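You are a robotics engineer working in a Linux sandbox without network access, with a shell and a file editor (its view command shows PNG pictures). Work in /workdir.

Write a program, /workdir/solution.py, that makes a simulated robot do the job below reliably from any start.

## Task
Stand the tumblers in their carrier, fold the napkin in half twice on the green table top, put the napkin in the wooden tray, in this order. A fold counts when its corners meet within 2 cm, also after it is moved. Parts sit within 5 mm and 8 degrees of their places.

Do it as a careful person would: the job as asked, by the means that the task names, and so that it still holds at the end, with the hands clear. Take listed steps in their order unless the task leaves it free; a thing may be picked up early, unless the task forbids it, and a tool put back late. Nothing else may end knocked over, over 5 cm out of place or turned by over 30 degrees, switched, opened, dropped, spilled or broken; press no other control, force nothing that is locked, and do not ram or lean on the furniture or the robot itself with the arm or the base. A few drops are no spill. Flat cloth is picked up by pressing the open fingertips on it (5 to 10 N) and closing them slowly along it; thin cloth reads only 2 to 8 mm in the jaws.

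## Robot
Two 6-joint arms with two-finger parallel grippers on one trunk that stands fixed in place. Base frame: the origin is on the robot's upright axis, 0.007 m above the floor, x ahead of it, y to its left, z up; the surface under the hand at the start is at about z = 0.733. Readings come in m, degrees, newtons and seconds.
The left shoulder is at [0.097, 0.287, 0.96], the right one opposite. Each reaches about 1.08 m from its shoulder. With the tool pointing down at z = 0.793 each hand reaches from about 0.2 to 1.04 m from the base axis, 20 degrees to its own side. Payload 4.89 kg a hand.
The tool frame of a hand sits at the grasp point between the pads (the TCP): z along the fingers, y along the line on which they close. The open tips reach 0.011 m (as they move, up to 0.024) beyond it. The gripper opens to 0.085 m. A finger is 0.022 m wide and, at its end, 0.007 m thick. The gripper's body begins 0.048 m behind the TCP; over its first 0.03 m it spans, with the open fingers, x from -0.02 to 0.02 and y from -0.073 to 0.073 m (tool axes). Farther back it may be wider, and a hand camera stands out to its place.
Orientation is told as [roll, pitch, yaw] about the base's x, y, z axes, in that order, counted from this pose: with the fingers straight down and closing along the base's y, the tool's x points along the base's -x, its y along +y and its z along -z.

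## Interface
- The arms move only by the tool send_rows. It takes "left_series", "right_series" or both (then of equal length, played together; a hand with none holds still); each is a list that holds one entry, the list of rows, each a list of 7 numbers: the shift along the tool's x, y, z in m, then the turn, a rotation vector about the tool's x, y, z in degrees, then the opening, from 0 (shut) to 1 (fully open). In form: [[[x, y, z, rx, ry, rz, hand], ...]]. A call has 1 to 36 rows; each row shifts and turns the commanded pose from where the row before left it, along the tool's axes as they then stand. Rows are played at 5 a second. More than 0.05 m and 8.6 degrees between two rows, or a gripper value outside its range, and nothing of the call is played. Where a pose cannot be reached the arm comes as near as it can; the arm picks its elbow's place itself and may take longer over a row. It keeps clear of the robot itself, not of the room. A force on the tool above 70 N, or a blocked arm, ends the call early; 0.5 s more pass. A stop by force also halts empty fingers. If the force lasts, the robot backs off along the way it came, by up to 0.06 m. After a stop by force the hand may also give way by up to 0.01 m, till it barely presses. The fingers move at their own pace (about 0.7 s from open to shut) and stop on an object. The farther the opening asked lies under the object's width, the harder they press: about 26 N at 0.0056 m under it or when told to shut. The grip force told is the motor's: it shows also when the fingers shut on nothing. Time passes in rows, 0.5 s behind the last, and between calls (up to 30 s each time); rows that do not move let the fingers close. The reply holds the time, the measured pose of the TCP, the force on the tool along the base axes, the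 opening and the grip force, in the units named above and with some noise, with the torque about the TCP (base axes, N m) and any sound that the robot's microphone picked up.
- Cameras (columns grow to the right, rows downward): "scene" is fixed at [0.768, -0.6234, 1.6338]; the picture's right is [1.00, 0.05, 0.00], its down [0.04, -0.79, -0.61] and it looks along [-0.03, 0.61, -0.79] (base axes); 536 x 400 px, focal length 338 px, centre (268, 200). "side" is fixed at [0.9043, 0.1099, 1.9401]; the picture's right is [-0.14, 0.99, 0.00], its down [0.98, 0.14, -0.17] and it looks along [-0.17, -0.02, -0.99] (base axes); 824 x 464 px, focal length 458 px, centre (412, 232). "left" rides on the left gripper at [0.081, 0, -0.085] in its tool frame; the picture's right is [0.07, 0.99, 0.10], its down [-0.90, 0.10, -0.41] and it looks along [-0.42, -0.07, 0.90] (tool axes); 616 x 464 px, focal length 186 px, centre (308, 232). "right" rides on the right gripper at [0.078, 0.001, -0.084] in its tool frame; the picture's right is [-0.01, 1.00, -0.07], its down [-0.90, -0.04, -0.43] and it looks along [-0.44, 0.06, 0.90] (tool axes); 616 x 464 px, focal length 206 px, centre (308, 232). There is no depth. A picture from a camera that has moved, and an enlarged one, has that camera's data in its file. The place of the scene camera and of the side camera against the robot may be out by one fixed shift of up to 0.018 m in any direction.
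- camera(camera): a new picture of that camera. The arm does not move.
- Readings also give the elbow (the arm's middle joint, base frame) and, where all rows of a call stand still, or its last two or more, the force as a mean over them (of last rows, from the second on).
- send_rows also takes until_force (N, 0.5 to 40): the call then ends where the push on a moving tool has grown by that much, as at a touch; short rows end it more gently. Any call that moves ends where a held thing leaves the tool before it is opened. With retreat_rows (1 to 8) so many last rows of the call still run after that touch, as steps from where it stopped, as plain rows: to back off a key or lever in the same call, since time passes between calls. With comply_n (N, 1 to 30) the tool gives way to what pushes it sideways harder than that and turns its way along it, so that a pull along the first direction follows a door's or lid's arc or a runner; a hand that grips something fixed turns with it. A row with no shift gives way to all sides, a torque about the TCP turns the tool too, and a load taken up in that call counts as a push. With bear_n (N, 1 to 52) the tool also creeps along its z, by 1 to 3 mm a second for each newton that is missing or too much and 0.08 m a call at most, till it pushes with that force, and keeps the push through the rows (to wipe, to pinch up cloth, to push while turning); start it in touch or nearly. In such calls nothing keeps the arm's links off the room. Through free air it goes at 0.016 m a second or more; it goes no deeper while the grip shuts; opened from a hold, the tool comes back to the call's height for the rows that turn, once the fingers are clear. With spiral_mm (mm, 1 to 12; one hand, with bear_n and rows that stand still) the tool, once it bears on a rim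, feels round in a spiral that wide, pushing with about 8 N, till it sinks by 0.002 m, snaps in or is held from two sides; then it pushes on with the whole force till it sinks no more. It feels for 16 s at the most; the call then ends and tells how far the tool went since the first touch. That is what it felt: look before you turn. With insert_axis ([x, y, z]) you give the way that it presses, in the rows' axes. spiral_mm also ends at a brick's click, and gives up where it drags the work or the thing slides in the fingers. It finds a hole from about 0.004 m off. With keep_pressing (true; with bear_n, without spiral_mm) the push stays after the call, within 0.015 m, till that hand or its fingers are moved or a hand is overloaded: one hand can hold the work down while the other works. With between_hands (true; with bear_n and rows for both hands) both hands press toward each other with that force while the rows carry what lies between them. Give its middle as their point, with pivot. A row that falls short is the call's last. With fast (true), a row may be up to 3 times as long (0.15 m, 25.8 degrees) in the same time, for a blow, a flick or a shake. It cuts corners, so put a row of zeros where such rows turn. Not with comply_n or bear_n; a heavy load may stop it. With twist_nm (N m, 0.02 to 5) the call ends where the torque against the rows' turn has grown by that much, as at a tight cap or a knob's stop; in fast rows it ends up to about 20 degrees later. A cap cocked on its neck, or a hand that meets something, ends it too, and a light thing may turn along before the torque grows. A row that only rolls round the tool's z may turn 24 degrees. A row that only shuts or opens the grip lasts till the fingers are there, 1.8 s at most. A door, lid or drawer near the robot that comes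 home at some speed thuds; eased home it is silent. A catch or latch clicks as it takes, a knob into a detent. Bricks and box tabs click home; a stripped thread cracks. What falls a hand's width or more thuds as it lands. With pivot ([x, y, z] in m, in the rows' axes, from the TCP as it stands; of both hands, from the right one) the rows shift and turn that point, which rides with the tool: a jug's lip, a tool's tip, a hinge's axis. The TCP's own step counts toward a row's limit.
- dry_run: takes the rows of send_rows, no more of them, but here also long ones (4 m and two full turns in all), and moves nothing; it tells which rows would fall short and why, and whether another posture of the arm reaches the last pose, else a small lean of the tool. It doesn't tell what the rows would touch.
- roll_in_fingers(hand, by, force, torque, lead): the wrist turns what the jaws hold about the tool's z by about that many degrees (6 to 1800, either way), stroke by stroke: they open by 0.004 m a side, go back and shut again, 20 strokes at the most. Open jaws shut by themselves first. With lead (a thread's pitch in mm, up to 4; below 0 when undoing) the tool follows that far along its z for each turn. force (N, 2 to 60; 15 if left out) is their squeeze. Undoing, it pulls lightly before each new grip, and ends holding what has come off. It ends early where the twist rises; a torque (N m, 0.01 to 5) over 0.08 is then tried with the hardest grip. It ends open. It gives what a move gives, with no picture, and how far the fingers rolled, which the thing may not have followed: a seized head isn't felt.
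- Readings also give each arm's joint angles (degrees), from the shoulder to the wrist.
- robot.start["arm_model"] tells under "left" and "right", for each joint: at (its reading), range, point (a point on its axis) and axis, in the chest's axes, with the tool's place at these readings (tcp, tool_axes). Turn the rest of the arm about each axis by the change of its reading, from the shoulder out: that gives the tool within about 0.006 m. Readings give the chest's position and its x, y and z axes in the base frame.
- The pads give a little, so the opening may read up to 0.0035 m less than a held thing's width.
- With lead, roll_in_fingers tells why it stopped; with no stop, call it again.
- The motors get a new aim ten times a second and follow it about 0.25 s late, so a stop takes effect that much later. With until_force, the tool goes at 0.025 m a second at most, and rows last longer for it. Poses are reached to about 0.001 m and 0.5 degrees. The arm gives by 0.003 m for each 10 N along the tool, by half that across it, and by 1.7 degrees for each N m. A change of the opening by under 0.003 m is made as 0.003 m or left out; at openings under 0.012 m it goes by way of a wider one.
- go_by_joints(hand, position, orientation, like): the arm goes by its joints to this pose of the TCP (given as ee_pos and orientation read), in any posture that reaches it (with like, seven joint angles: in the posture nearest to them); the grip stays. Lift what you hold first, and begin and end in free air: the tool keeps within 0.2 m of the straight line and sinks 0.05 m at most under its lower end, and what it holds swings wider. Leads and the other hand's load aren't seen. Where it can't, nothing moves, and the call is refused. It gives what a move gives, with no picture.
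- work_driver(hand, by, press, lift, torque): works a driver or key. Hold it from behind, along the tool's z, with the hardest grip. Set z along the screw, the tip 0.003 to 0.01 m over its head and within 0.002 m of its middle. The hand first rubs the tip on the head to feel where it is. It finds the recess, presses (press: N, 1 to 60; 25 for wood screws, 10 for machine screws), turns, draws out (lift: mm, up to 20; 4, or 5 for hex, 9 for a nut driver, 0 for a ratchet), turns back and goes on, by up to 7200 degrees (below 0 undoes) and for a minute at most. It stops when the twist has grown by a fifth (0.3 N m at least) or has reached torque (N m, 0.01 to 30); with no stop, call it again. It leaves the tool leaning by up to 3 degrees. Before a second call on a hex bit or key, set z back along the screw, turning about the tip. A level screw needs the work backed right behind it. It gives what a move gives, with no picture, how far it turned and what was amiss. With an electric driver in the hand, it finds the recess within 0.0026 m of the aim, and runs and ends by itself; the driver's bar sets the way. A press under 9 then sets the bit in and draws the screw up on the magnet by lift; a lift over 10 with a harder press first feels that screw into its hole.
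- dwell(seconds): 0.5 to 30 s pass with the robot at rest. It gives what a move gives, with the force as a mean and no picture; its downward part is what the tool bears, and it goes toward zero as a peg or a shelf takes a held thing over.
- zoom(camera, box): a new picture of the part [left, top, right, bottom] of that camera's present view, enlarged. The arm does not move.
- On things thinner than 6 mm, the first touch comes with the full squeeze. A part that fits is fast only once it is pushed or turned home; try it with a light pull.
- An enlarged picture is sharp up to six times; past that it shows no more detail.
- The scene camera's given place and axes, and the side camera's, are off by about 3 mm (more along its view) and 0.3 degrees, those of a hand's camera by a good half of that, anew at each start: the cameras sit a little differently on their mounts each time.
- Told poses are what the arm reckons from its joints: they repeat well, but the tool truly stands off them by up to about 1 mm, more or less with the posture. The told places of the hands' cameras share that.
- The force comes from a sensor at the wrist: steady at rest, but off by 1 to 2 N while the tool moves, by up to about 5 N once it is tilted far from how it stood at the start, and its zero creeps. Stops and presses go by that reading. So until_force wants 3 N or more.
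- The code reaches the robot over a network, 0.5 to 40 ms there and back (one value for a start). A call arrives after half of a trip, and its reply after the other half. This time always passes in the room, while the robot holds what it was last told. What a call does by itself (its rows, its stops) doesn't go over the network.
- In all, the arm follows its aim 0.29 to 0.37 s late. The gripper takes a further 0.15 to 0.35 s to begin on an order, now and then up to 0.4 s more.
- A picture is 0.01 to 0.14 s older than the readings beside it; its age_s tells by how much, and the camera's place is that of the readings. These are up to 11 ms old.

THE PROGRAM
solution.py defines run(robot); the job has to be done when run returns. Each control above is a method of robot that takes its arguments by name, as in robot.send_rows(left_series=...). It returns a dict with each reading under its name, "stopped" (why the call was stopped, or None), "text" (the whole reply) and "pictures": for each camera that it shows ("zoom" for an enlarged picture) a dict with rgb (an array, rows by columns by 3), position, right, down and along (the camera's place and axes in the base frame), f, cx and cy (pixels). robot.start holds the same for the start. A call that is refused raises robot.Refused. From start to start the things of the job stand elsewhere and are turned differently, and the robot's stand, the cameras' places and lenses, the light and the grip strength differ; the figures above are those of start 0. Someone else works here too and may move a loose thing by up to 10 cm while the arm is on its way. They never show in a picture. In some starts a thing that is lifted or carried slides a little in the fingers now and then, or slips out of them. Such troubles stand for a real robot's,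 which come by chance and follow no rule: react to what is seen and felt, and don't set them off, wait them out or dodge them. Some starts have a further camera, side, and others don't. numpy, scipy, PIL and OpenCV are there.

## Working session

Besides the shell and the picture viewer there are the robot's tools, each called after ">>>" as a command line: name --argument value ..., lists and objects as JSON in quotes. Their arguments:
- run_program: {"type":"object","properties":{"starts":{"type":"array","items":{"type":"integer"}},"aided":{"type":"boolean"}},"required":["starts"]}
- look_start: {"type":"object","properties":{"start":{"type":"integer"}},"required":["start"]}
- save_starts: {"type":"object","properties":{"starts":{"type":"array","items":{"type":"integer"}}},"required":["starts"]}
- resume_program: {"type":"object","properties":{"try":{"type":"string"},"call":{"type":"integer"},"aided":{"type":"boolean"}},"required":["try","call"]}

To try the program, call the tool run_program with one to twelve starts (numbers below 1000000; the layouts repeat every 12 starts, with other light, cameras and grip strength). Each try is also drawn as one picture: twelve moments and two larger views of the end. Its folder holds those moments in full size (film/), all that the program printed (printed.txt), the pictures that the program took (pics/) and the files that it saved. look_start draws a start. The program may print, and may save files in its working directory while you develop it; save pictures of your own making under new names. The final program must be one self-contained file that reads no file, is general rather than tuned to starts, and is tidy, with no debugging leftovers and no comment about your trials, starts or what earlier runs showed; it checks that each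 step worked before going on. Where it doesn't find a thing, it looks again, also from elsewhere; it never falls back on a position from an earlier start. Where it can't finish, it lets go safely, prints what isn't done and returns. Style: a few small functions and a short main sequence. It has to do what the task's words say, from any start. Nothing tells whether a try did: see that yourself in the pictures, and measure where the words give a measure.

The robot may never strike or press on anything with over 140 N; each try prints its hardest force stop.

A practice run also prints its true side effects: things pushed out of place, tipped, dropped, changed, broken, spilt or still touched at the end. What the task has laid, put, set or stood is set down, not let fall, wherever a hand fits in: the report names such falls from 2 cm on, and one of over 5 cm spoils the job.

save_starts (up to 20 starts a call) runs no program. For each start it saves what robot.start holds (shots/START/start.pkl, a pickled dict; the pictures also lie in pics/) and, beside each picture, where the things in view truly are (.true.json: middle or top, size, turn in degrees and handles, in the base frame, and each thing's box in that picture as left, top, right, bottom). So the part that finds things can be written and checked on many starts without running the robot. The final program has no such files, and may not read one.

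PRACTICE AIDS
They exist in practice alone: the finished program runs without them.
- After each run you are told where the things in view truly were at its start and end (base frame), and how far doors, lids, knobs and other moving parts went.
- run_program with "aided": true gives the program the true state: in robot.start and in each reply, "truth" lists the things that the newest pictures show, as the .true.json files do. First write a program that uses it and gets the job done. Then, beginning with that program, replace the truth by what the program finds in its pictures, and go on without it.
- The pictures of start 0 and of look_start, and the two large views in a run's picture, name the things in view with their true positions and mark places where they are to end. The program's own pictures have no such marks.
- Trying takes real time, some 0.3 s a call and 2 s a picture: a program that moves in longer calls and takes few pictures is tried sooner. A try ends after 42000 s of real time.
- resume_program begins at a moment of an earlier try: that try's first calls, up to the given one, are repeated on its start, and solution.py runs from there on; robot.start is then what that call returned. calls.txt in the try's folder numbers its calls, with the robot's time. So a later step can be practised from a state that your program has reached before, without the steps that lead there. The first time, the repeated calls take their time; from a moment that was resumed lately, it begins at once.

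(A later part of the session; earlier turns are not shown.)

```bash
cd /workdir && wc -l src/*.py && cat src/a_motion.py src/f_main.py && cat final.sh build.sh
```

```text
  174 src/a_motion.py
  261 src/b_vision.py
   71 src/c_table.py
  186 src/d_tumblers.py
  207 src/e_napkin.py
   50 src/f_main.py
  949 total
"""Stand the tumblers in their carrier, fold the napkin twice and lay it in the tray.

Once the table is found, all places are in its frame: x inward from the near edge,
y along that edge to the left, z up from the top. Metres and degrees throughout.
"""
from collections import namedtuple
from itertools import islice

import cv2
import numpy as np
from scipy import interpolate, ndimage, optimize
from scipy.spatial.transform import Rotation

SIDE = {"left": 1, "right": -1}
OPEN = 0.085
UP = np.array([0.0, 0.0, 1.0])
FINGERS_DOWN = np.diag([-1.0, 1.0, -1.0])

Pose = namedtuple("Pose", "tcp axes width")


class Trouble(Exception):
    """A step did not work."""


# ---------------------------------------------------------------- moving

def spin(axis, angle):
    return Rotation.from_euler(axis, angle, degrees=True).as_matrix()


def unit(angle):
    return np.stack([np.cos(np.radians(angle)), np.sin(np.radians(angle))], -1)


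def bearing(v):
    return np.degrees(np.arctan2(v[1], v[0]))


def wrap(angle, period=360):
    return (angle + period / 2) % period - period / 2


def at(xy, z):
    xy = np.asarray(xy, float)
    return np.concatenate([xy, np.full(xy.shape[:-1] + (1,), z)], -1)


def attitude(yaw, lean=0.0):
    """Tool axes: the fingers lean toward the bearing yaw and close across it."""
    return spin("z", yaw) @ spin("y", -lean) @ FINGERS_DOWN


def tip_reach(width):
    """How far the fingertips, which move on an arc, stand out beyond the TCP."""
    return 0.024 - 0.057 + np.sqrt(0.057 ** 2 - (width / 2 - 0.005) ** 2)


def tips(point, axes, width, shut_to=None):
    """The pose with the fingertips at this point (once they have shut to shut_to)."""
    reach = tip_reach(width if shut_to is None else shut_to)
    return Pose(np.asarray(point, float) - axes[:, 2] * reach, axes, width)


def yaw_of(pose):
    return wrap(bearing(pose.axes[:, 1]) - 90)


def shifted(pose, by):
    return pose._replace(tcp=pose.tcp + by)


def rows_between(a, b, count):
    turn = Rotation.from_matrix(a.axes.T @ b.axes).as_rotvec(degrees=True) / count
    frames = a.axes @ Rotation.from_rotvec(np.outer(range(count), turn), degrees=True).as_matrix()
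    step = (b.tcp - a.tcp) / count
    return [[*map(float, step @ f), *map(float, turn), min(float(b.width) / OPEN, 1.0)] for f in frames]


class Rig:
    """The robot, seen from the table's frame."""

    def __init__(self, robot):
        self.robot, self.reading = robot, robot.start
        self.origin, self.axes = np.array([0.6, 0.0, 0.735]), np.eye(3)
        self.width = dict.fromkeys(SIDE, OPEN)
        self.camera_error = dict.fromkeys(SIDE, np.zeros(3))

    def local(self, point):
        return (np.asarray(point) - self.origin) @ self.axes

    def pose(self, hand):
        axes = self.axes.T @ spin("xyz", self.reading[hand + "_orientation"]) @ FINGERS_DOWN
        return Pose(self.local(self.reading[hand + "_ee_pos"]), axes, self.width[hand])

    def gap(self, hand):
        return self.reading[hand + "_grip_width"]

    def push(self, hands):
        return np.array([self.reading[hand + "_force"][2] for hand in hands])

    def holds(self, hand):
        return self.gap(hand) > self.width[hand] + 0.003

    def reaches(self, hand, pose):
        """Whether upper arm and forearm span the way from the shoulder to the wrist."""
        wrist = pose.tcp - 0.242 * pose.axes[:, 2] - self.local([0.06, 0.42 * SIDE[hand], 0.96])
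        offset = np.degrees(np.arcsin(0.1335 / max(np.hypot(*wrist[:2]), 0.1335)))
        normal = at(unit(bearing(wrist) + SIDE[hand] * offset + 90), 0)
        link = np.cross(pose.axes[:, 2], normal)
        wrist = wrist - 0.1 * link / np.linalg.norm(link)
        return np.linalg.norm(wrist - normal * (wrist @ normal)) < 0.805

    def within_reach(self, hand, pose):
        """The pose, drawn toward the robot as far as the arm needs."""
        nearer = (shifted(pose, [-back, 0, 0]) for back in np.arange(0, 0.25, 0.005))
        return next((other for other in nearer if self.reaches(hand, other)), pose)

    def move(self, *stages, step=0.045, **options):
        """Go through the stages, each a pose for one or both hands, in straight lines."""
        last = {hand: self.pose(hand) for hand in stages[0]}
        rows = {hand: [] for hand in last}
        for stage in stages:
            count = 1 + int(max(max(
                np.linalg.norm(pose.tcp - last[hand].tcp) / step,
                Rotation.from_matrix(last[hand].axes.T @ pose.axes).magnitude() / np.radians(8),
            ) for hand, pose in stage.items()))
            for hand, pose in stage.items():
                rows[hand] += rows_between(last[hand], pose, count)
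            last = stage
        for first in range(0, len(rows[hand]), 36):
            series = {hand + "_series": [part[first:first + 36]] for hand, part in rows.items()}
            self.reading = self.robot.send_rows(**series, **options)
            self.width.update({hand: series[hand + "_series"][0][-1][6] * OPEN for hand in rows})
            if self.reading["stopped"]:
                break
        return all(np.linalg.norm(self.pose(hand).tcp - pose.tcp) < 0.004 for hand, pose in last.items())

    def go(self, *stages, **options):
        """A move that has to arrive."""
        if not self.move(*stages, **options) and (self.reading["stopped"] or not self.move(stages[-1], until_force=10)):
            raise Trouble(self.reading["stopped"] or "a hand did not get to its place")

    def travel(self, hand, pose, *then):
        """Cross free air to the pose, keeping in reach and within the wrist's range, then go straight on."""
        start, end = self.pose(hand), self.within_reach(hand, pose)
        halfway = Pose((start.tcp + end.tcp) / 2, spin("z", (yaw_of(start) - yaw_of(end)) / 2) @ end.axes, end.width)
        self.go(*[{hand: p} for p in (self.within_reach(hand, halfway), end, *then)])

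    def grip(self, hands, width, rows=1, **options):
        self.move(*[{hand: self.pose(hand)._replace(width=width) for hand in hands}] * rows, **options)

    def rise(self, hands, height):
        poses = {hand: self.pose(hand) for hand in hands}
        stage = {hand: self.within_reach(hand, shifted(pose, UP * max(height - pose.tcp[2], 0))) for hand, pose in poses.items()}
        if not self.move(stage):
            self.move(stage)

    def view(self, hand, shot):
        pose = self.pose(hand)._replace(width=self.gap(hand))
        place = self.local(shot["position"]) - pose.axes @ self.camera_error[hand]
        axes = np.array([shot["right"], shot["down"], shot["along"]]) @ self.axes
        return View(shot["rgb"], place, axes, shot["f"], [shot["cx"], shot["cy"]], pose)

    def look(self, hand, target=None, radius=None):
        """A view from the hand's camera, enlarged to the circle round the target if there is one."""
        whole = self.view(hand, self.robot.camera(camera=hand)["pictures"][hand])
        if target is None:
            return whole
        seen = whole.pixels(circle(target, radius, 0.02)).clip(0, whole.tint.shape[1::-1])
        box = [int(edge) for edge in (*seen.min(0), *seen.max(0))]
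        return self.view(hand, self.robot.zoom(camera=hand, box=box)["pictures"]["zoom"])


def NOTE(*a): pass
def SNAP(*a): pass


# ---------------------------------------------------------------- the job

def free_hands(rig):
    """Set down whatever is still held, open the fingers and raise them."""
    for hand in SIDE:
        if rig.holds(hand):
            rig.move({hand: shifted(rig.pose(hand), UP * -rig.pose(hand).tcp[2])}, until_force=5)
        rig.grip([hand], min(rig.gap(hand) + 0.012, OPEN))
        rig.rise([hand], 0.18)


def persist(rig, step, *known):
    """Repeat a step, which begins by looking, until it finds its work done; then park the hands."""
    failures = 0
    for _ in range(24):
        try:
            if step(rig, *known):
                return park(rig, *SIDE)
            failures = 0
        except (Trouble, rig.robot.Refused) as trouble:
            failures += 1
            if failures == 5:
                raise
            print(f"Looking again, because {trouble}.")
            NOTE("TROUBLE", trouble)
            free_hands(rig)
    raise Trouble("repeated tries did not help")


def run(robot):
    rig, undone = Rig(robot), ["the tumblers", "the folds", "the napkin in the tray"]
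    try:
        find_table(rig)
        park(rig, "right")
        persist(rig, stand_tumbler)
        undone.pop(0)
        lane = seek(rig, "right", find_lane, [0.22, 0], 0.6, "napkin")
        side = frame_round(see_napkin(rig, lane, 0.58)).sides.min()
        NOTE("lane", lane, side)
        persist(rig, fold_napkin, lane, side)
        undone.pop(0)
        persist(rig, turn_corners_near, lane)
        persist(rig, put_in_tray, lane)
    except (Trouble, robot.Refused) as trouble:
        print(f"Not done, because {trouble}: {', '.join(undone)}.")
        free_hands(rig)
#!/bin/bash
# final.sh : clean solution.py (dev hooks stripped)
cd /workdir; cat src/[a-z]_*.py | grep -v '^ *\(def \)\?\(NOTE\|SNAP\)(' | python3 -c "
import sys,re; s=sys.stdin.read(); s=re.sub(r'\n{4,}','\n\n\n',s).rstrip()+'\n'; compile(s,'s','exec'); open('solution.py','w').write(s)"; wc -l solution.py
#!/bin/bash
# build.sh [extra dev files] : src/*.py + dev/wrap.py (+extras) -> solution.py
cd /workdir; cat src/[a-z]_*.py dev/wrap.py "$@" > solution.py && python3 -m pyflakes solution.py 2>/dev/null | grep -v "imported but\|redefinition\|never used"; python3 -c "import ast;ast.parse(open('solution.py').read())"
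```

```bash
cd /workdir && cat src/e_napkin.py
```

```text
# ---------------------------------------------------------------- the napkin

OVERHANG, STAND_OFF, INSET = 0.024, 0.005, 0.019
BITE = OVERHANG - STAND_OFF
TRAIL, TOW_Z = 0.15, 0.024


def see_napkin(rig, lane, height=0.5):
    return seek(rig, "right", find_napkin, [0.42 * height, lane], height, "napkin")


def slide(rig, cloth, presses, centre, *steps):
    """Press open fingers on the cloth and move it; each step is its centre's place and its turn."""
    def poses(place, turn, z):
        return {hand: tips(at(place, z) + spin("z", turn) @ at(spot - centre, 0), attitude(yaw + turn), 0.076)
                for hand, (spot, yaw) in presses.items()}

    rig.go(poses(centre, 0, 0.14), poses(centre, 0, 0.035))
    tint = rig.look("right").sample(at(cloth[None, ::7], 0.003))
    if is_green(tint).sum() > 0.1 * np.isfinite(tint[..., 0]).sum():
        raise Trouble("the napkin is no longer where it was")
    free = rig.push(presses)
    rig.move(poses(centre, 0, 0.004), until_force=4)
    for _ in range(5):
        rig.grip(presses, 0.076, rows=3, bear_n=5)
        if min(rig.push(presses) - free) > 2.5:
            break
    z = np.mean([rig.pose(hand).tcp[2] for hand in presses]) - tip_reach(0.076)
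    path, last = [], np.array([*centre, 0])
    for place, turn in steps:
        path += list(np.linspace(last, [*place, turn], 2 + int(abs(turn - last[2]) / 7))[1:])
        last = path[-1]
    rig.move(*[poses(point[:2], point[2], z) for point in path], step=0.015, bear_n=5)
    rig.rise(presses, 0.12)


def bring_to_edge(rig, cloth, lane):
    """Slide the cloth until its near edge stands out over the table's; returns the y of its two corners."""
    turn = frame_round(cloth).turn
    left, right = (corner(cloth, turn, [-1, side]) for side in (1, -1))
    middle, width, turn = (left + right) / 2, np.linalg.norm(left - right), bearing(left - right) - 90
    spread = {"left": width / 2 - 0.07, "right": 0.07 - width / 2} if width > 0.3 else {"right": 0}
    presses = {hand: (middle + 0.055 * unit(turn) + across * unit(turn + 90), turn) for hand, across in spread.items()}
    slide(rig, cloth, presses, middle, ([-OVERHANG, lane], -turn))
    seen = [find_napkin(rig.look(hand)) for hand in presses]
    if any(cloth is None for cloth in seen):
        raise Trouble("the napkin is not at the table's edge")
    corners = np.array([corner(seen[0], 0, [-1, 1]), corner(seen[-1], 0, [-1, -1])])
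    NOTE("seen", corners.round(4).tolist())
    if abs(corners - [[-0.02, lane + width / 2], [-0.02, lane - width / 2]]).max() > 0.012:
        raise Trouble("the napkin did not follow the fingers")
    return corners[:, 1]


def pinch(point, yaw, lean, width=0.0, splay=0.0, heading=0.0):
    """A pose with one finger over the other and the lower one's tip at this point."""
    slope = spin("z", heading) @ spin("y", -lean)
    return tips(point + slope[:, 0] * width / 2, slope @ spin("x", splay) @ attitude(yaw), width)


def hem(xs, ys, z, lean, width=0.0):
    """Both hands side by side on the cloth's edge; their wrists spread where that is short."""
    splay = 15 if ys[0] - ys[1] < 0.22 else 0
    return {hand: pinch(np.array([x, y, z]), -90 * side, lean, width, -side * splay)
            for (hand, side), x, y in zip(SIDE.items(), np.broadcast_to(xs, 2), ys)}


def check_hold(rig, hands):
    NOTE("gaps", [rig.gap(hand) for hand in hands])
    if not all(rig.gap(hand) > 0.0003 for hand in hands):
        raise Trouble("the napkin is not between the fingers")


def take_overhang(rig, held):
    """Scoop up what stands out over the table's edge and shut on it; held(x, z, width) gives the poses."""
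    rig.go(held(-0.035, 0.12, 0.046), held(-0.035, -0.024, 0.046))
    rig.go(held(-STAND_OFF, -0.024, 0.046), held(-STAND_OFF, 0.001, 0.046), step=0.01)
    rig.go(held(-STAND_OFF, 0.001, 0.02), step=0.01)
    shut = held(-STAND_OFF, 0.004, 0)
    rig.move(shut, shut, shut, step=0.01)
    rig.go(held(-STAND_OFF, 0.02, 0))
    check_hold(rig, shut)


def let_go(rig, hands, heading):
    """Open the fingers and draw the lower one out from under the cloth's edge, toward the heading."""
    rig.grip(hands, 0.03, rows=2)
    rig.move({hand: shifted(rig.pose(hand), at(0.02 * unit(heading), 0.012)) for hand in hands}, step=0.008)
    rig.rise(hands, 0.12)


def first_in_reach(rig, stages):
    """The first of these stages that the hands reach with some way to spare, or else the last."""
    return next((stage for stage in stages if all(rig.reaches(hand, shifted(pose, [0.02, 0, 0])) for hand, pose in stage.items())), stages[-1])


def see_ends(rig, ys, way):
    """The two free corners of the half that lies on the table."""
    check_hold(rig, SIDE)
    seen = [find_napkin(rig.look(hand), grid([0.12 + 0.07 * way, y], [0.065, 0.08], 0.002)) for hand, y in zip(SIDE, ys)]
    if any(cloth is None for cloth in seen):
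        raise Trouble("the napkin's lower half is not to be seen")
    return np.array([corner(cloth, 0, [way, side]) for cloth, side in zip(seen, SIDE.values())])


def lay_over(rig, ys, way):
    """Lay the raised half on the lying one, which ends ahead (way 1) or toward the robot (way -1)."""
    flap = BITE + (0.01 if way > 0 else 0.006)
    for short, z in ((0.033, 0.074), (0, 0.015)):
        ends = see_ends(rig, ys, way)
        xs, ys = ends[:, 0] - way * (flap + short), ys + (ends[:, 1] - ys).mean()
        stages = [hem(xs, ys, z, -way * lean) for lean in range(30, 0, -2)]
        NOTE("ends", ends.round(3).tolist())
        rig.go(first_in_reach(rig, stages), step=0.012)
    NOTE("lean", np.degrees(np.arcsin(rig.pose("left").axes[0, 2])).round())
    SNAP("half", ys.mean())
    let_go(rig, SIDE, 90 - 90 * way)
    park(rig, "left")


def first_fold(rig, ys, length):
    """Lift the napkin so that it hangs smooth, draw its far edge up onto the table and lay the near edge on it."""
    hang, half, crease = length - BITE, length / 2 - BITE, 0.03 + length / 2
    take_overhang(rig, lambda x, z, width: hem(x, ys, z, 55, width))
    way = [(0.03, 0.09, 45), (0.06, 0.25, 30), (0.02, hang + 0.03, 30), (-0.06, hang + 0.03, 30), (-0.06, hang - 0.07, 30)]
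    rig.go(*[hem(x, ys, z, lean) for x, z, lean in way], step=0.025)
    rig.go(hem(crease + 0.057, ys, half, 30), step=0.02)
    rig.go(hem(crease, ys, half - 0.005, 30), hem(crease - 0.4 * half, ys, 0.82 * half, 22), step=0.015)
    lay_over(rig, ys, -1)


def second_fold(rig, ys, length):
    """Raise the strip's near half, drawing the other within reach, and lay it over."""
    half = length / 2 - BITE
    take_overhang(rig, lambda x, z, width: hem(x, ys, z, 55, width))
    rig.go(hem(-0.08, ys, 0.72 * half, 35), hem(0.04, ys, 0.85 * half, 5), step=0.015)
    lay_over(rig, ys, 1)


def fold_napkin(rig, lane, side):
    """Take the napkin one stage further; true once it is folded twice."""
    cloth = see_napkin(rig, lane)
    shape = frame_round(cloth)
    NOTE("shape", shape, len(cloth) * 4e-6 / shape.sides.prod())
    deep, wide = shape.sides > side / 2 + 0.015
    if deep:
        ys = bring_to_edge(rig, cloth, lane) + [-INSET, INSET]
        (first_fold if wide else second_fold)(rig, ys, side)
    elif wide:
        middle = [side / 2 + 0.015, lane]
        slide(rig, cloth, {"right": (shape.centre, shape.turn)}, shape.centre, (middle, 0), (middle, 95 - shape.turn))
    return not (deep or wide)


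def turn_corners_near(rig, lane):
    """Turn the folded napkin so that its four free corners point at the robot."""
    cloth = see_napkin(rig, lane, 0.35)
    square = frame_round(cloth)
    slide(rig, cloth, {"right": (square.centre, 90)}, square.centre, ([0.14, lane], 0), ([0.14, lane], -138 - square.turn))
    return True


def towing(tail, heading, z, lean=30):
    """The hand at the front corner of a napkin that trails toward the heading and swivels about the tail."""
    return pinch(at(tail - (TRAIL - 0.65 * (z - TOW_Z)) * unit(heading), z), -90, lean, heading=heading)


def way_into(rig, tray, tail, beyond):
    """Poses that draw the napkin over the rim and onto a diagonal, its tail that far beyond the middle."""
    straight = bearing(tail - tray.centre)
    headings = sorted(tray.turn + np.array([-45, 45, 135]), key=lambda heading: abs(heading - straight))
    heading = next(h for h in headings if rig.reaches("right", towing(tray.centre + (beyond - 0.02) * unit(h), h, TOW_Z, 15)))
    end, t = tray.centre + beyond * unit(heading), (1 - unit(np.arange(6, 181, 6))[:, 0]) / 2
    track = interpolate.CubicHermiteSpline([0, 1], [tail, end], [-0.15 * unit(0), -0.2 * unit(heading)])
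    way = []
    for place, heading, z in zip(track(t), bearing(-track(t, 1).T), TOW_Z + 0.065 * abs(np.sin(np.pi * t)) ** 0.7):
        way.append(first_in_reach(rig, [{"right": towing(place, heading, z, lean)} for lean in range(35, -20, -2)]))
    return way, heading


def carry_to_tray(rig, lane, tray):
    """Take the napkin by its four free corners and draw it, lying flat, into the tray."""
    cloth = see_napkin(rig, lane, 0.35)
    square = frame_round(cloth)
    tip = min((corner(cloth, square.turn, [-1, side]) - square.centre for side in (1, -1)), key=lambda tip: tip[0])
    ahead, turn = np.linalg.norm(tip) - 0.031, wrap(180 - bearing(tip))
    slide(rig, cloth, {"right": (square.centre, -turn)}, square.centre, ([ahead - STAND_OFF, lane], turn))
    take_overhang(rig, lambda x, z, width: {"right": pinch(np.array([x, lane, z]), -90, 55, width)})
    way, heading = way_into(rig, tray, np.array([TRAIL - STAND_OFF, lane]), TRAIL - ahead + 0.016)
    rig.go(*way, step=0.015)
    let_go(rig, ["right"], heading + 180)


def put_in_tray(rig, lane):
    """Take the napkin to the tray, or straighten it there; true once it lies inside."""
    tray = seek(rig, "right", find_tray, [0.27, lane - 0.37], 0.45, "tray")
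    NOTE("tray", tray)
    cloth = find_napkin(rig.look("right"), fringe=0)
    square = None if cloth is None else frame_round(cloth)
    NOTE("end", square)
    if square is None or not near([square.centre], tray.centre, 0.15):
        return carry_to_tray(rig, lane, tray)
    if near([square.centre], tray.centre, 0.005) and abs(wrap(tray.turn - square.turn, 90)) < 6:
        return True
    slide(rig, cloth, {"right": (square.centre, 0)}, square.centre, (tray.centre, wrap(tray.turn - square.turn, 90)))
```

```bash
cd /workdir && cat src/d_tumblers.py
```

```text
# ---------------------------------------------------------------- the tumblers

HAND, LIFT = "left", 0.105
QUARTER_TURN = (35 - LYING, 35)


def obstacles(tea, but=None):
    """Points on the carrier and on the tumblers' rims."""
    centre, k = tea.carrier[:2], tea.carrier.size
    knob = [circle(centre, 0.011 * k, z * k, 8) for z in KNOB_Z - np.array([0, 0.012, 0.024])]
    rims = [circle(place, RIM_R * k, (RIM_Z + SEAT_Z) * k, 24) for place in tea.places if place is not but]
    return np.concatenate([circle(centre, PLATE_R * k, PLATE_Z * k), *knob, *rims])


def clearance(pose, points):
    """The least distance between the hand and these points; below 0 where they meet."""
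    boxes, points = hand_boxes(pose.width)[:, None], (points - pose.tcp) @ pose.axes
    points[:, 1] = abs(points[:, 1])
    out = np.maximum(boxes[:, :, 0] - points, points - boxes[:, :, 1])
    return (np.linalg.norm(np.maximum(out, 0), axis=2) + np.minimum(out.max(2), 0)).min()


def by_rim(foot, size, yaw, hold, spare):
    """The pose with the fingers on both sides of an upright tumbler; a hold is a lean and a depth past the rim."""
    axes, across = attitude(yaw, hold[0]), 2 * RIM_R * size
    return tips(foot + UP * RIM_Z * size + axes[:, 2] * hold[1], axes, across + spare, across)


def by_waist(place, size, lying, axes):
    across = (RIM_R + FOOT_R) * size
    return tips(at(place, (across if lying else RIM_Z * size) / 2) + axes[:, 2] * 0.01, axes, across + 0.028, across)


def roomiest(rig, foot, size, points, holds, spare):
    """The merit, yaw and hold with which the hand best fits round a tumbler that stands there."""
    options = []
    for hold in holds:
        for yaw in range(-120, 121, 6):
            pose = by_rim(foot, size, yaw, hold, spare)
            if rig.reaches(HAND, pose) and rig.reaches(HAND, shifted(pose, UP * 0.11)):
                room = min(clearance(shifted(pose, UP * up), points) for up in (0, 0.02))
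                options.append((min(room, 0.01) + 0.3 * hold[1] - 1.2e-4 * abs(hold[0]) - 1e-5 * abs(yaw), yaw, hold))
    return max(options, default=(-1, 0, holds[0]))


def bare_spot(rig, tea, tumbler):
    """A place on the table with room to set a tumbler down and turn it over."""
    cells = grid([0.15, tea.carrier.y], [0.2, 0.45], 0.005)
    room, points = bare_room(tea.view, cells)[::4, ::4], obstacles(tea, tumbler.place)
    options = []
    for spot, bare in zip(cells[::4, ::4][room > 0.04], room[room > 0.04]):
        poses = [by_waist(spot, tea.carrier.size, True, attitude(0, lean)) for lean in QUARTER_TURN]
        if all(rig.reaches(HAND, pose) for pose in poses):
            merit = min(0.09, bare, *[clearance(pose, points) + 0.04 for pose in poses])
            options.append((merit - 0.02 * np.linalg.norm(spot - tea.carrier[:2]), *spot))
    if not options:
        raise Trouble("there is no bare place for the tumbler")
    return max(options)[1:]


def shut_on(rig, across):
    rig.grip([HAND], across - 0.016, rows=2)
    if not rig.holds(HAND):
        raise Trouble("the tumbler is not between the fingers")


def lift(rig):
    rig.go({HAND: rig.within_reach(HAND, shifted(rig.pose(HAND), UP * LIFT))}, step=0.02)
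    if not rig.holds(HAND):
        raise Trouble("the tumbler slipped from the fingers")


def carry(rig, carrier, pose):
    """Take the held tumbler round the carrier's knob to above the pose."""
    centre = np.array(carrier[:2])
    start, end = ([np.linalg.norm(p.tcp[:2] - centre), bearing(p.tcp[:2] - centre), p.tcp[2], yaw_of(p)]
                  for p in (rig.pose(HAND), shifted(pose, UP * LIFT)))
    end[1] = start[1] + wrap(end[1] - start[1])
    way = [Pose(at(centre + radius * unit(angle), z), spin("z", yaw - end[3]) @ pose.axes, rig.width[HAND])
           for radius, angle, z, yaw in np.linspace(start, end, 9)[1:]]
    rig.go(*[{HAND: rig.within_reach(HAND, point)} for point in way], step=0.03)


def lower(rig, pose, start=0.055):
    """Bring the held tumbler down to the pose until it touches; returns how much too high that is."""
    pose = pose._replace(width=rig.width[HAND])
    rig.go({HAND: shifted(pose, UP * start)}, step=0.02)
    rig.move({HAND: shifted(pose, UP * -0.008)}, step=0.005, until_force=5)
    return rig.pose(HAND).tcp[2] - pose.tcp[2]


def release(rig, width):
    rig.grip([HAND], width, rows=2)
    rig.go({HAND: shifted(rig.pose(HAND), UP * 0.09)}, step=0.02)


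def pick_tumbler(rig, place, size, yaw, hold):
    pose = by_rim(at(place, 0), size, yaw, hold, 0.02)
    rig.travel(HAND, shifted(pose, UP * 0.12), shifted(pose, UP * (hold[1] + 0.03)))
    tumblers = find_tumblers(rig.look(HAND), size, grid(place, 0.06, 0.001))
    seen = near([tumbler.place for tumbler in tumblers if not tumbler.tilt], place, 0.014)
    if not seen:
        raise Trouble("the tumbler is no longer where it was")
    pose = shifted(pose, at(seen[0] - place, 0))
    rig.go({HAND: shifted(pose, UP * (hold[1] + 0.012))})
    rig.go({HAND: pose}, until_force=6)
    shut_on(rig, 2 * RIM_R * size)
    lift(rig)


def seat_tumbler(rig, carrier, hole, yaw, hold):
    pose = by_rim(at(hole, SEAT_Z), carrier.size, yaw, hold, 0.007)
    carry(rig, carrier, pose)
    if carrier_match(rig.look(HAND), carrier, 0.004) < 2:
        seen = near(holes(seek(rig, HAND, find_carrier, [carrier.x + 0.02, carrier.y], 0.32, "carrier")), hole, 0.015)
        if not seen:
            raise Trouble("the carrier is no longer where it was")
        pose = shifted(pose, at(seen[0] - hole, 0))
        carry(rig, carrier, pose)
    if not rig.holds(HAND) or lower(rig, pose) > 0.019:
        raise Trouble("the tumbler did not go into its hole")
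    release(rig, pose.width)


def plan_tumbler(rig, tea, tumblers):
    """The farthest clear hole, the tumbler that is easiest to take, and how to hold it at both."""
    k = tea.carrier.size
    hole = max(tea.free, key=lambda hole: hole[0] - len(near(tea.places, hole, 0.055 * k)))
    options = []
    for hold in [(lean, depth) for lean in range(-30, 31, 5) for depth in (0.018, 0.028)]:
        options.append(roomiest(rig, at(hole, SEAT_Z), k, obstacles(tea), [hold], 0.007))
    for _, hole_yaw, hold in sorted(options, reverse=True):
        picks = [roomiest(rig, at(t.place, 0), k, obstacles(tea, t.place), [hold], 0.02) for t in tumblers]
        i = np.argmax([pick[0] - 0.01 * np.linalg.norm(t.place - hole) for pick, t in zip(picks, tumblers)])
        if picks[i][0] > 0:
            return tumblers[i], picks[i][1], hole, hole_yaw, hold
    raise Trouble("the hand fits round no tumbler")


def right_tumbler(rig, tea, tumbler):
    """Take a fallen tumbler to a bare spot and give it a quarter turn toward upright."""
    k, spot = tea.carrier.size, bare_spot(rig, tea, tumbler)
    cells = grid(tumbler.place, 0.07, 0.001)
    tumbler = seek(rig, HAND, lambda view: next(iter(find_tumblers(view, k, cells)), None), tumbler.place + [0.03, 0], 0.3, "tumbler")
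    lying, yaw = tumbler.tilt == LYING, wrap(tumbler.mouth, 180)
    grips = [by_waist(tumbler.place, k, lying, spin("y", -lean) @ attitude(yaw)) for lean in range(0, 31, 3)]
    pose = next((pose for pose in grips if rig.reaches(HAND, pose)), grips[-1])
    rig.travel(HAND, shifted(pose, UP * 0.15), shifted(pose, UP * 0.08))
    if not rig.move({HAND: pose}, until_force=5):
        rig.move({HAND: shifted(rig.pose(HAND), UP * 0.008)})
    shut_on(rig, 2 * FOOT_R * k)
    lift(rig)
    pose = by_waist(spot, k, lying, spin("z", -yaw) @ pose.axes)
    carry(rig, tea.carrier, pose)
    lower(rig, pose)
    if tumbler.tilt:
        before, after = QUARTER_TURN if wrap(tumbler.mouth) == yaw else QUARTER_TURN[::-1]
        rig.grip([HAND], pose.width, rows=2)
        rig.go({HAND: by_waist(spot, k, lying, attitude(0, before))})
        shut_on(rig, 2 * FOOT_R * k)
        rig.rise([HAND], 0.075)
        lower(rig, by_waist(spot, k, not lying, attitude(0, after)), 0.035)
    release(rig, pose.width)


def stand_tumbler(rig):
    """Bring one more tumbler toward its place; true once all stand in the carrier."""
    tea = seek(rig, HAND, find_tea_set, [0.24, 0.36], 0.58, "tea set")
    if not tea.free:
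        return True
    upright = [tumbler for tumbler in tea.loose if not tumbler.tilt]
    if not upright:
        return right_tumbler(rig, tea, tea.loose[0])
    tumbler, yaw, hole, hole_yaw, hold = plan_tumbler(rig, tea, upright)
    try:
        pick_tumbler(rig, tumbler.place, tea.carrier.size, yaw, hold)
        seat_tumbler(rig, tea.carrier, hole, hole_yaw, hold)
    finally:
        if rig.holds(HAND):
            aside = by_rim(at(bare_spot(rig, tea, tumbler), 0), tea.carrier.size, 0, hold, 0.02)
            rig.rise([HAND], aside.tcp[2] + LIFT)
            carry(rig, tea.carrier, aside)
            lower(rig, aside)
            release(rig, aside.width)
```

```bash
cd /workdir && cat lg.sh ng.sh; cat dev/wrap.py; ls runs/020_start198; wc runs/020_start198/printed.txt
```

```text
#!/bin/bash
# lg.sh RUNDIR FROM_PATTERN [width]: compact log from the first line matching the pattern
sed -n "/$2/,\$p" runs/$1/log.txt | grep -v '^  \|^Traceback' | sed 's/  */ /g; s/\[ /[/g; s/, /,/g; s/0\.\([0-9][0-9][0-9]\)[0-9]\( \|\]\)/.\1\2/g; s/STOP stopped in row [0-9]* ([a-z ]*): the force on the tool changed.*/TOUCH/; s/ r[0-9.]* / /' | cut -c1-${3:-170}
#!/bin/bash
# ng.sh RUNDIR [pattern] [width]: napkin events
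./lg.sh $1 "${2:-NOTE lane}" 300 | grep "NOTE\|SNAP\|STOP\|\['\|LOOK right.*\(lay_over\|see_napkin\|put_in_tray\)" | sed 's/LOOK right [a-z_]* //; s/Square(centre=//g' | uniq -f1| cut -c1-${3:-150}


# ======================= dev wrapper =======================
import pickle, time, traceback, sys
np.set_printoptions(precision=4,suppress=True,linewidth=220)
LOG=open('log.txt','w')
def log(*a): print(*a,file=LOG,flush=True)
class Spy:
    def __init__(s,r): s.r=r; s.start=r.start; s.Refused=r.Refused; s.truth=r.start.get('truth'); s.n=0
    def __getattr__(s,name):
        f=getattr(s.r,name)
        def g(**kw):
            t=time.time(); rep=f(**kw); s.n+=1
            if rep.get('truth'): s.truth=rep['truth']
            who='/'.join([x.name for x in traceback.extract_stack()[:-1] if x.name not in ('move','go','run','<module>','<listcomp>','<dictcomp>','<lambda>','attempt') and 'solution' in x.filename][-3:])
            if name=='send_rows':
                extra=[l for l in rep['text'].split('\n') if not l.startswith(('time','left_','right_','chest')) and 'joints allow' not in l]
                hs=[h for h in SIDE if h+'_series' in kw]
                log('#%d t%.1f r%.1f'%(s.n,rep['time'],time.time()-t),who,{k:v for k,v in kw.items() if 'series' not in k} or '',*['%s %s F%s w%.4f'%(h[0],RIG[0].local(rep[h+'_ee_pos']),rep[h+'_force'],rep[h+'_grip_width']) for h in hs],('STOP '+str(rep['stopped'])) if rep['stopped'] else '',extra or '')
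            return rep
        return g
RIG=[]; VIEWS=[]; TAG=['']
_init=Rig.__init__
def _i(s,robot): _init(s,robot); RIG[:]=[s]
Rig.__init__=_i
_look=Rig.view
def true(name):
    rig=RIG[0]; out=[]
    for t in rig.robot.truth or []:
        if t['name']==name:
            t=dict(t)
            for k in ('centre','top','own_corners'):
                if k in t: t[k]=rig.local(t[k])
            if 'yaw' in t: t['yaw']-=bearing(rig.axes[:,0])
            out.append(t)
    return out
def _l(s,hand,shot):
    v=_look(s,hand,shot); n=s.robot.n; cv2.imwrite('v%03d.png'%n,shot['rgb'][:,:,::-1])
    who=[x.name for x in traceback.extract_stack()[:-1] if x.name[0] not in '<_' and x.name!='look' and 'solution' in x.filename][-3:]
    VIEWS.append(dict(n=n,tag=TAG[0],zoom=shot['f']>s.robot.start['pictures'][hand]['f']*1.05,hand=hand,who=who,place=v.place,axes=v.axes,f=v.f,centre=v.centre,origin=s.origin.copy(),frame=s.axes.copy(),pose=tuple(s.pose(hand)),gap=s.gap(hand),
        truth={k:true(k) for k in ('napkin','steel tea tumbler','tumbler carrier','wooden tray','green table top')}))
    pickle.dump(VIEWS,open('views.pkl','wb'))
    nap=true('napkin')
    log('#%d LOOK'%n,hand,*who,('NAP '+str((nap[0]['own_corners']*1000).round().astype(int).tolist())) if nap and 'tumbler' not in str(who) else '')
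    return v
Rig.view=_l
def NOTE(*a): log('NOTE',*[str(x).replace('np.float64','').replace('array','') for x in a])
SNAPS=True
def SNAP(tag,y,x=0.12,rad=0.3):
    rig=RIG[0]; r=rig.robot
    if not (SNAPS and r.truth): return
    cam='scene' if tag in('hang','half') or 'side' not in r.start['pictures'] else 'side'
    c=r.start['pictures'][cam]; d=rig.origin+rig.axes@[x,y,0.06]-c['position']; z=d@c['along']
    u=c['cx']+c['f']*(d@c['right'])/z; v=c['cy']+c['f']*(d@c['down'])/z; q=c['f']*rad/z; H,W=c['rgb'].shape[:2]
    rep=r.zoom(camera=cam,box=[int(max(0,u-q)),int(max(0,v-q*.75)),int(min(W,u+q)),int(min(H,v+q*.75))])
    cv2.imwrite('d%03d_%s.jpg'%(r.n,tag),rep['pictures']['zoom']['rgb'][:,:,::-1]); nap=true('napkin')
    log('#%d SNAP'%r.n,tag,('NAP '+str((nap[0]['own_corners']*1000).round().astype(int).tolist())) if nap else '')
_run=run
def run(robot):
    try: _run(Spy(robot))
    except Exception as e:
        log(traceback.format_exc()); print('ERR',repr(e))
calls.txt
film
film.png
log.txt
pics
printed.txt
solution.py
v002.png
v003.png
v004.png
v009.png
v010.png
v012.png
v013.png
v015.png
v016.png
v020.png
v021.png
v023.png
v029.png
v035.png
v036.png
v038.png
v044.png
v046.png
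v047.png
v062.png
v063.png
v065.png
v071.png
v085.png
v086.png
v088.png
v094.png
v096.png
v097.png
v112.png
v113.png
v115.png
v121.png
v123.png
v124.png
v139.png
v140.png
v142.png
v148.png
v150.png
v151.png
views.pkl
  5  64 344 runs/020_start198/printed.txt
```

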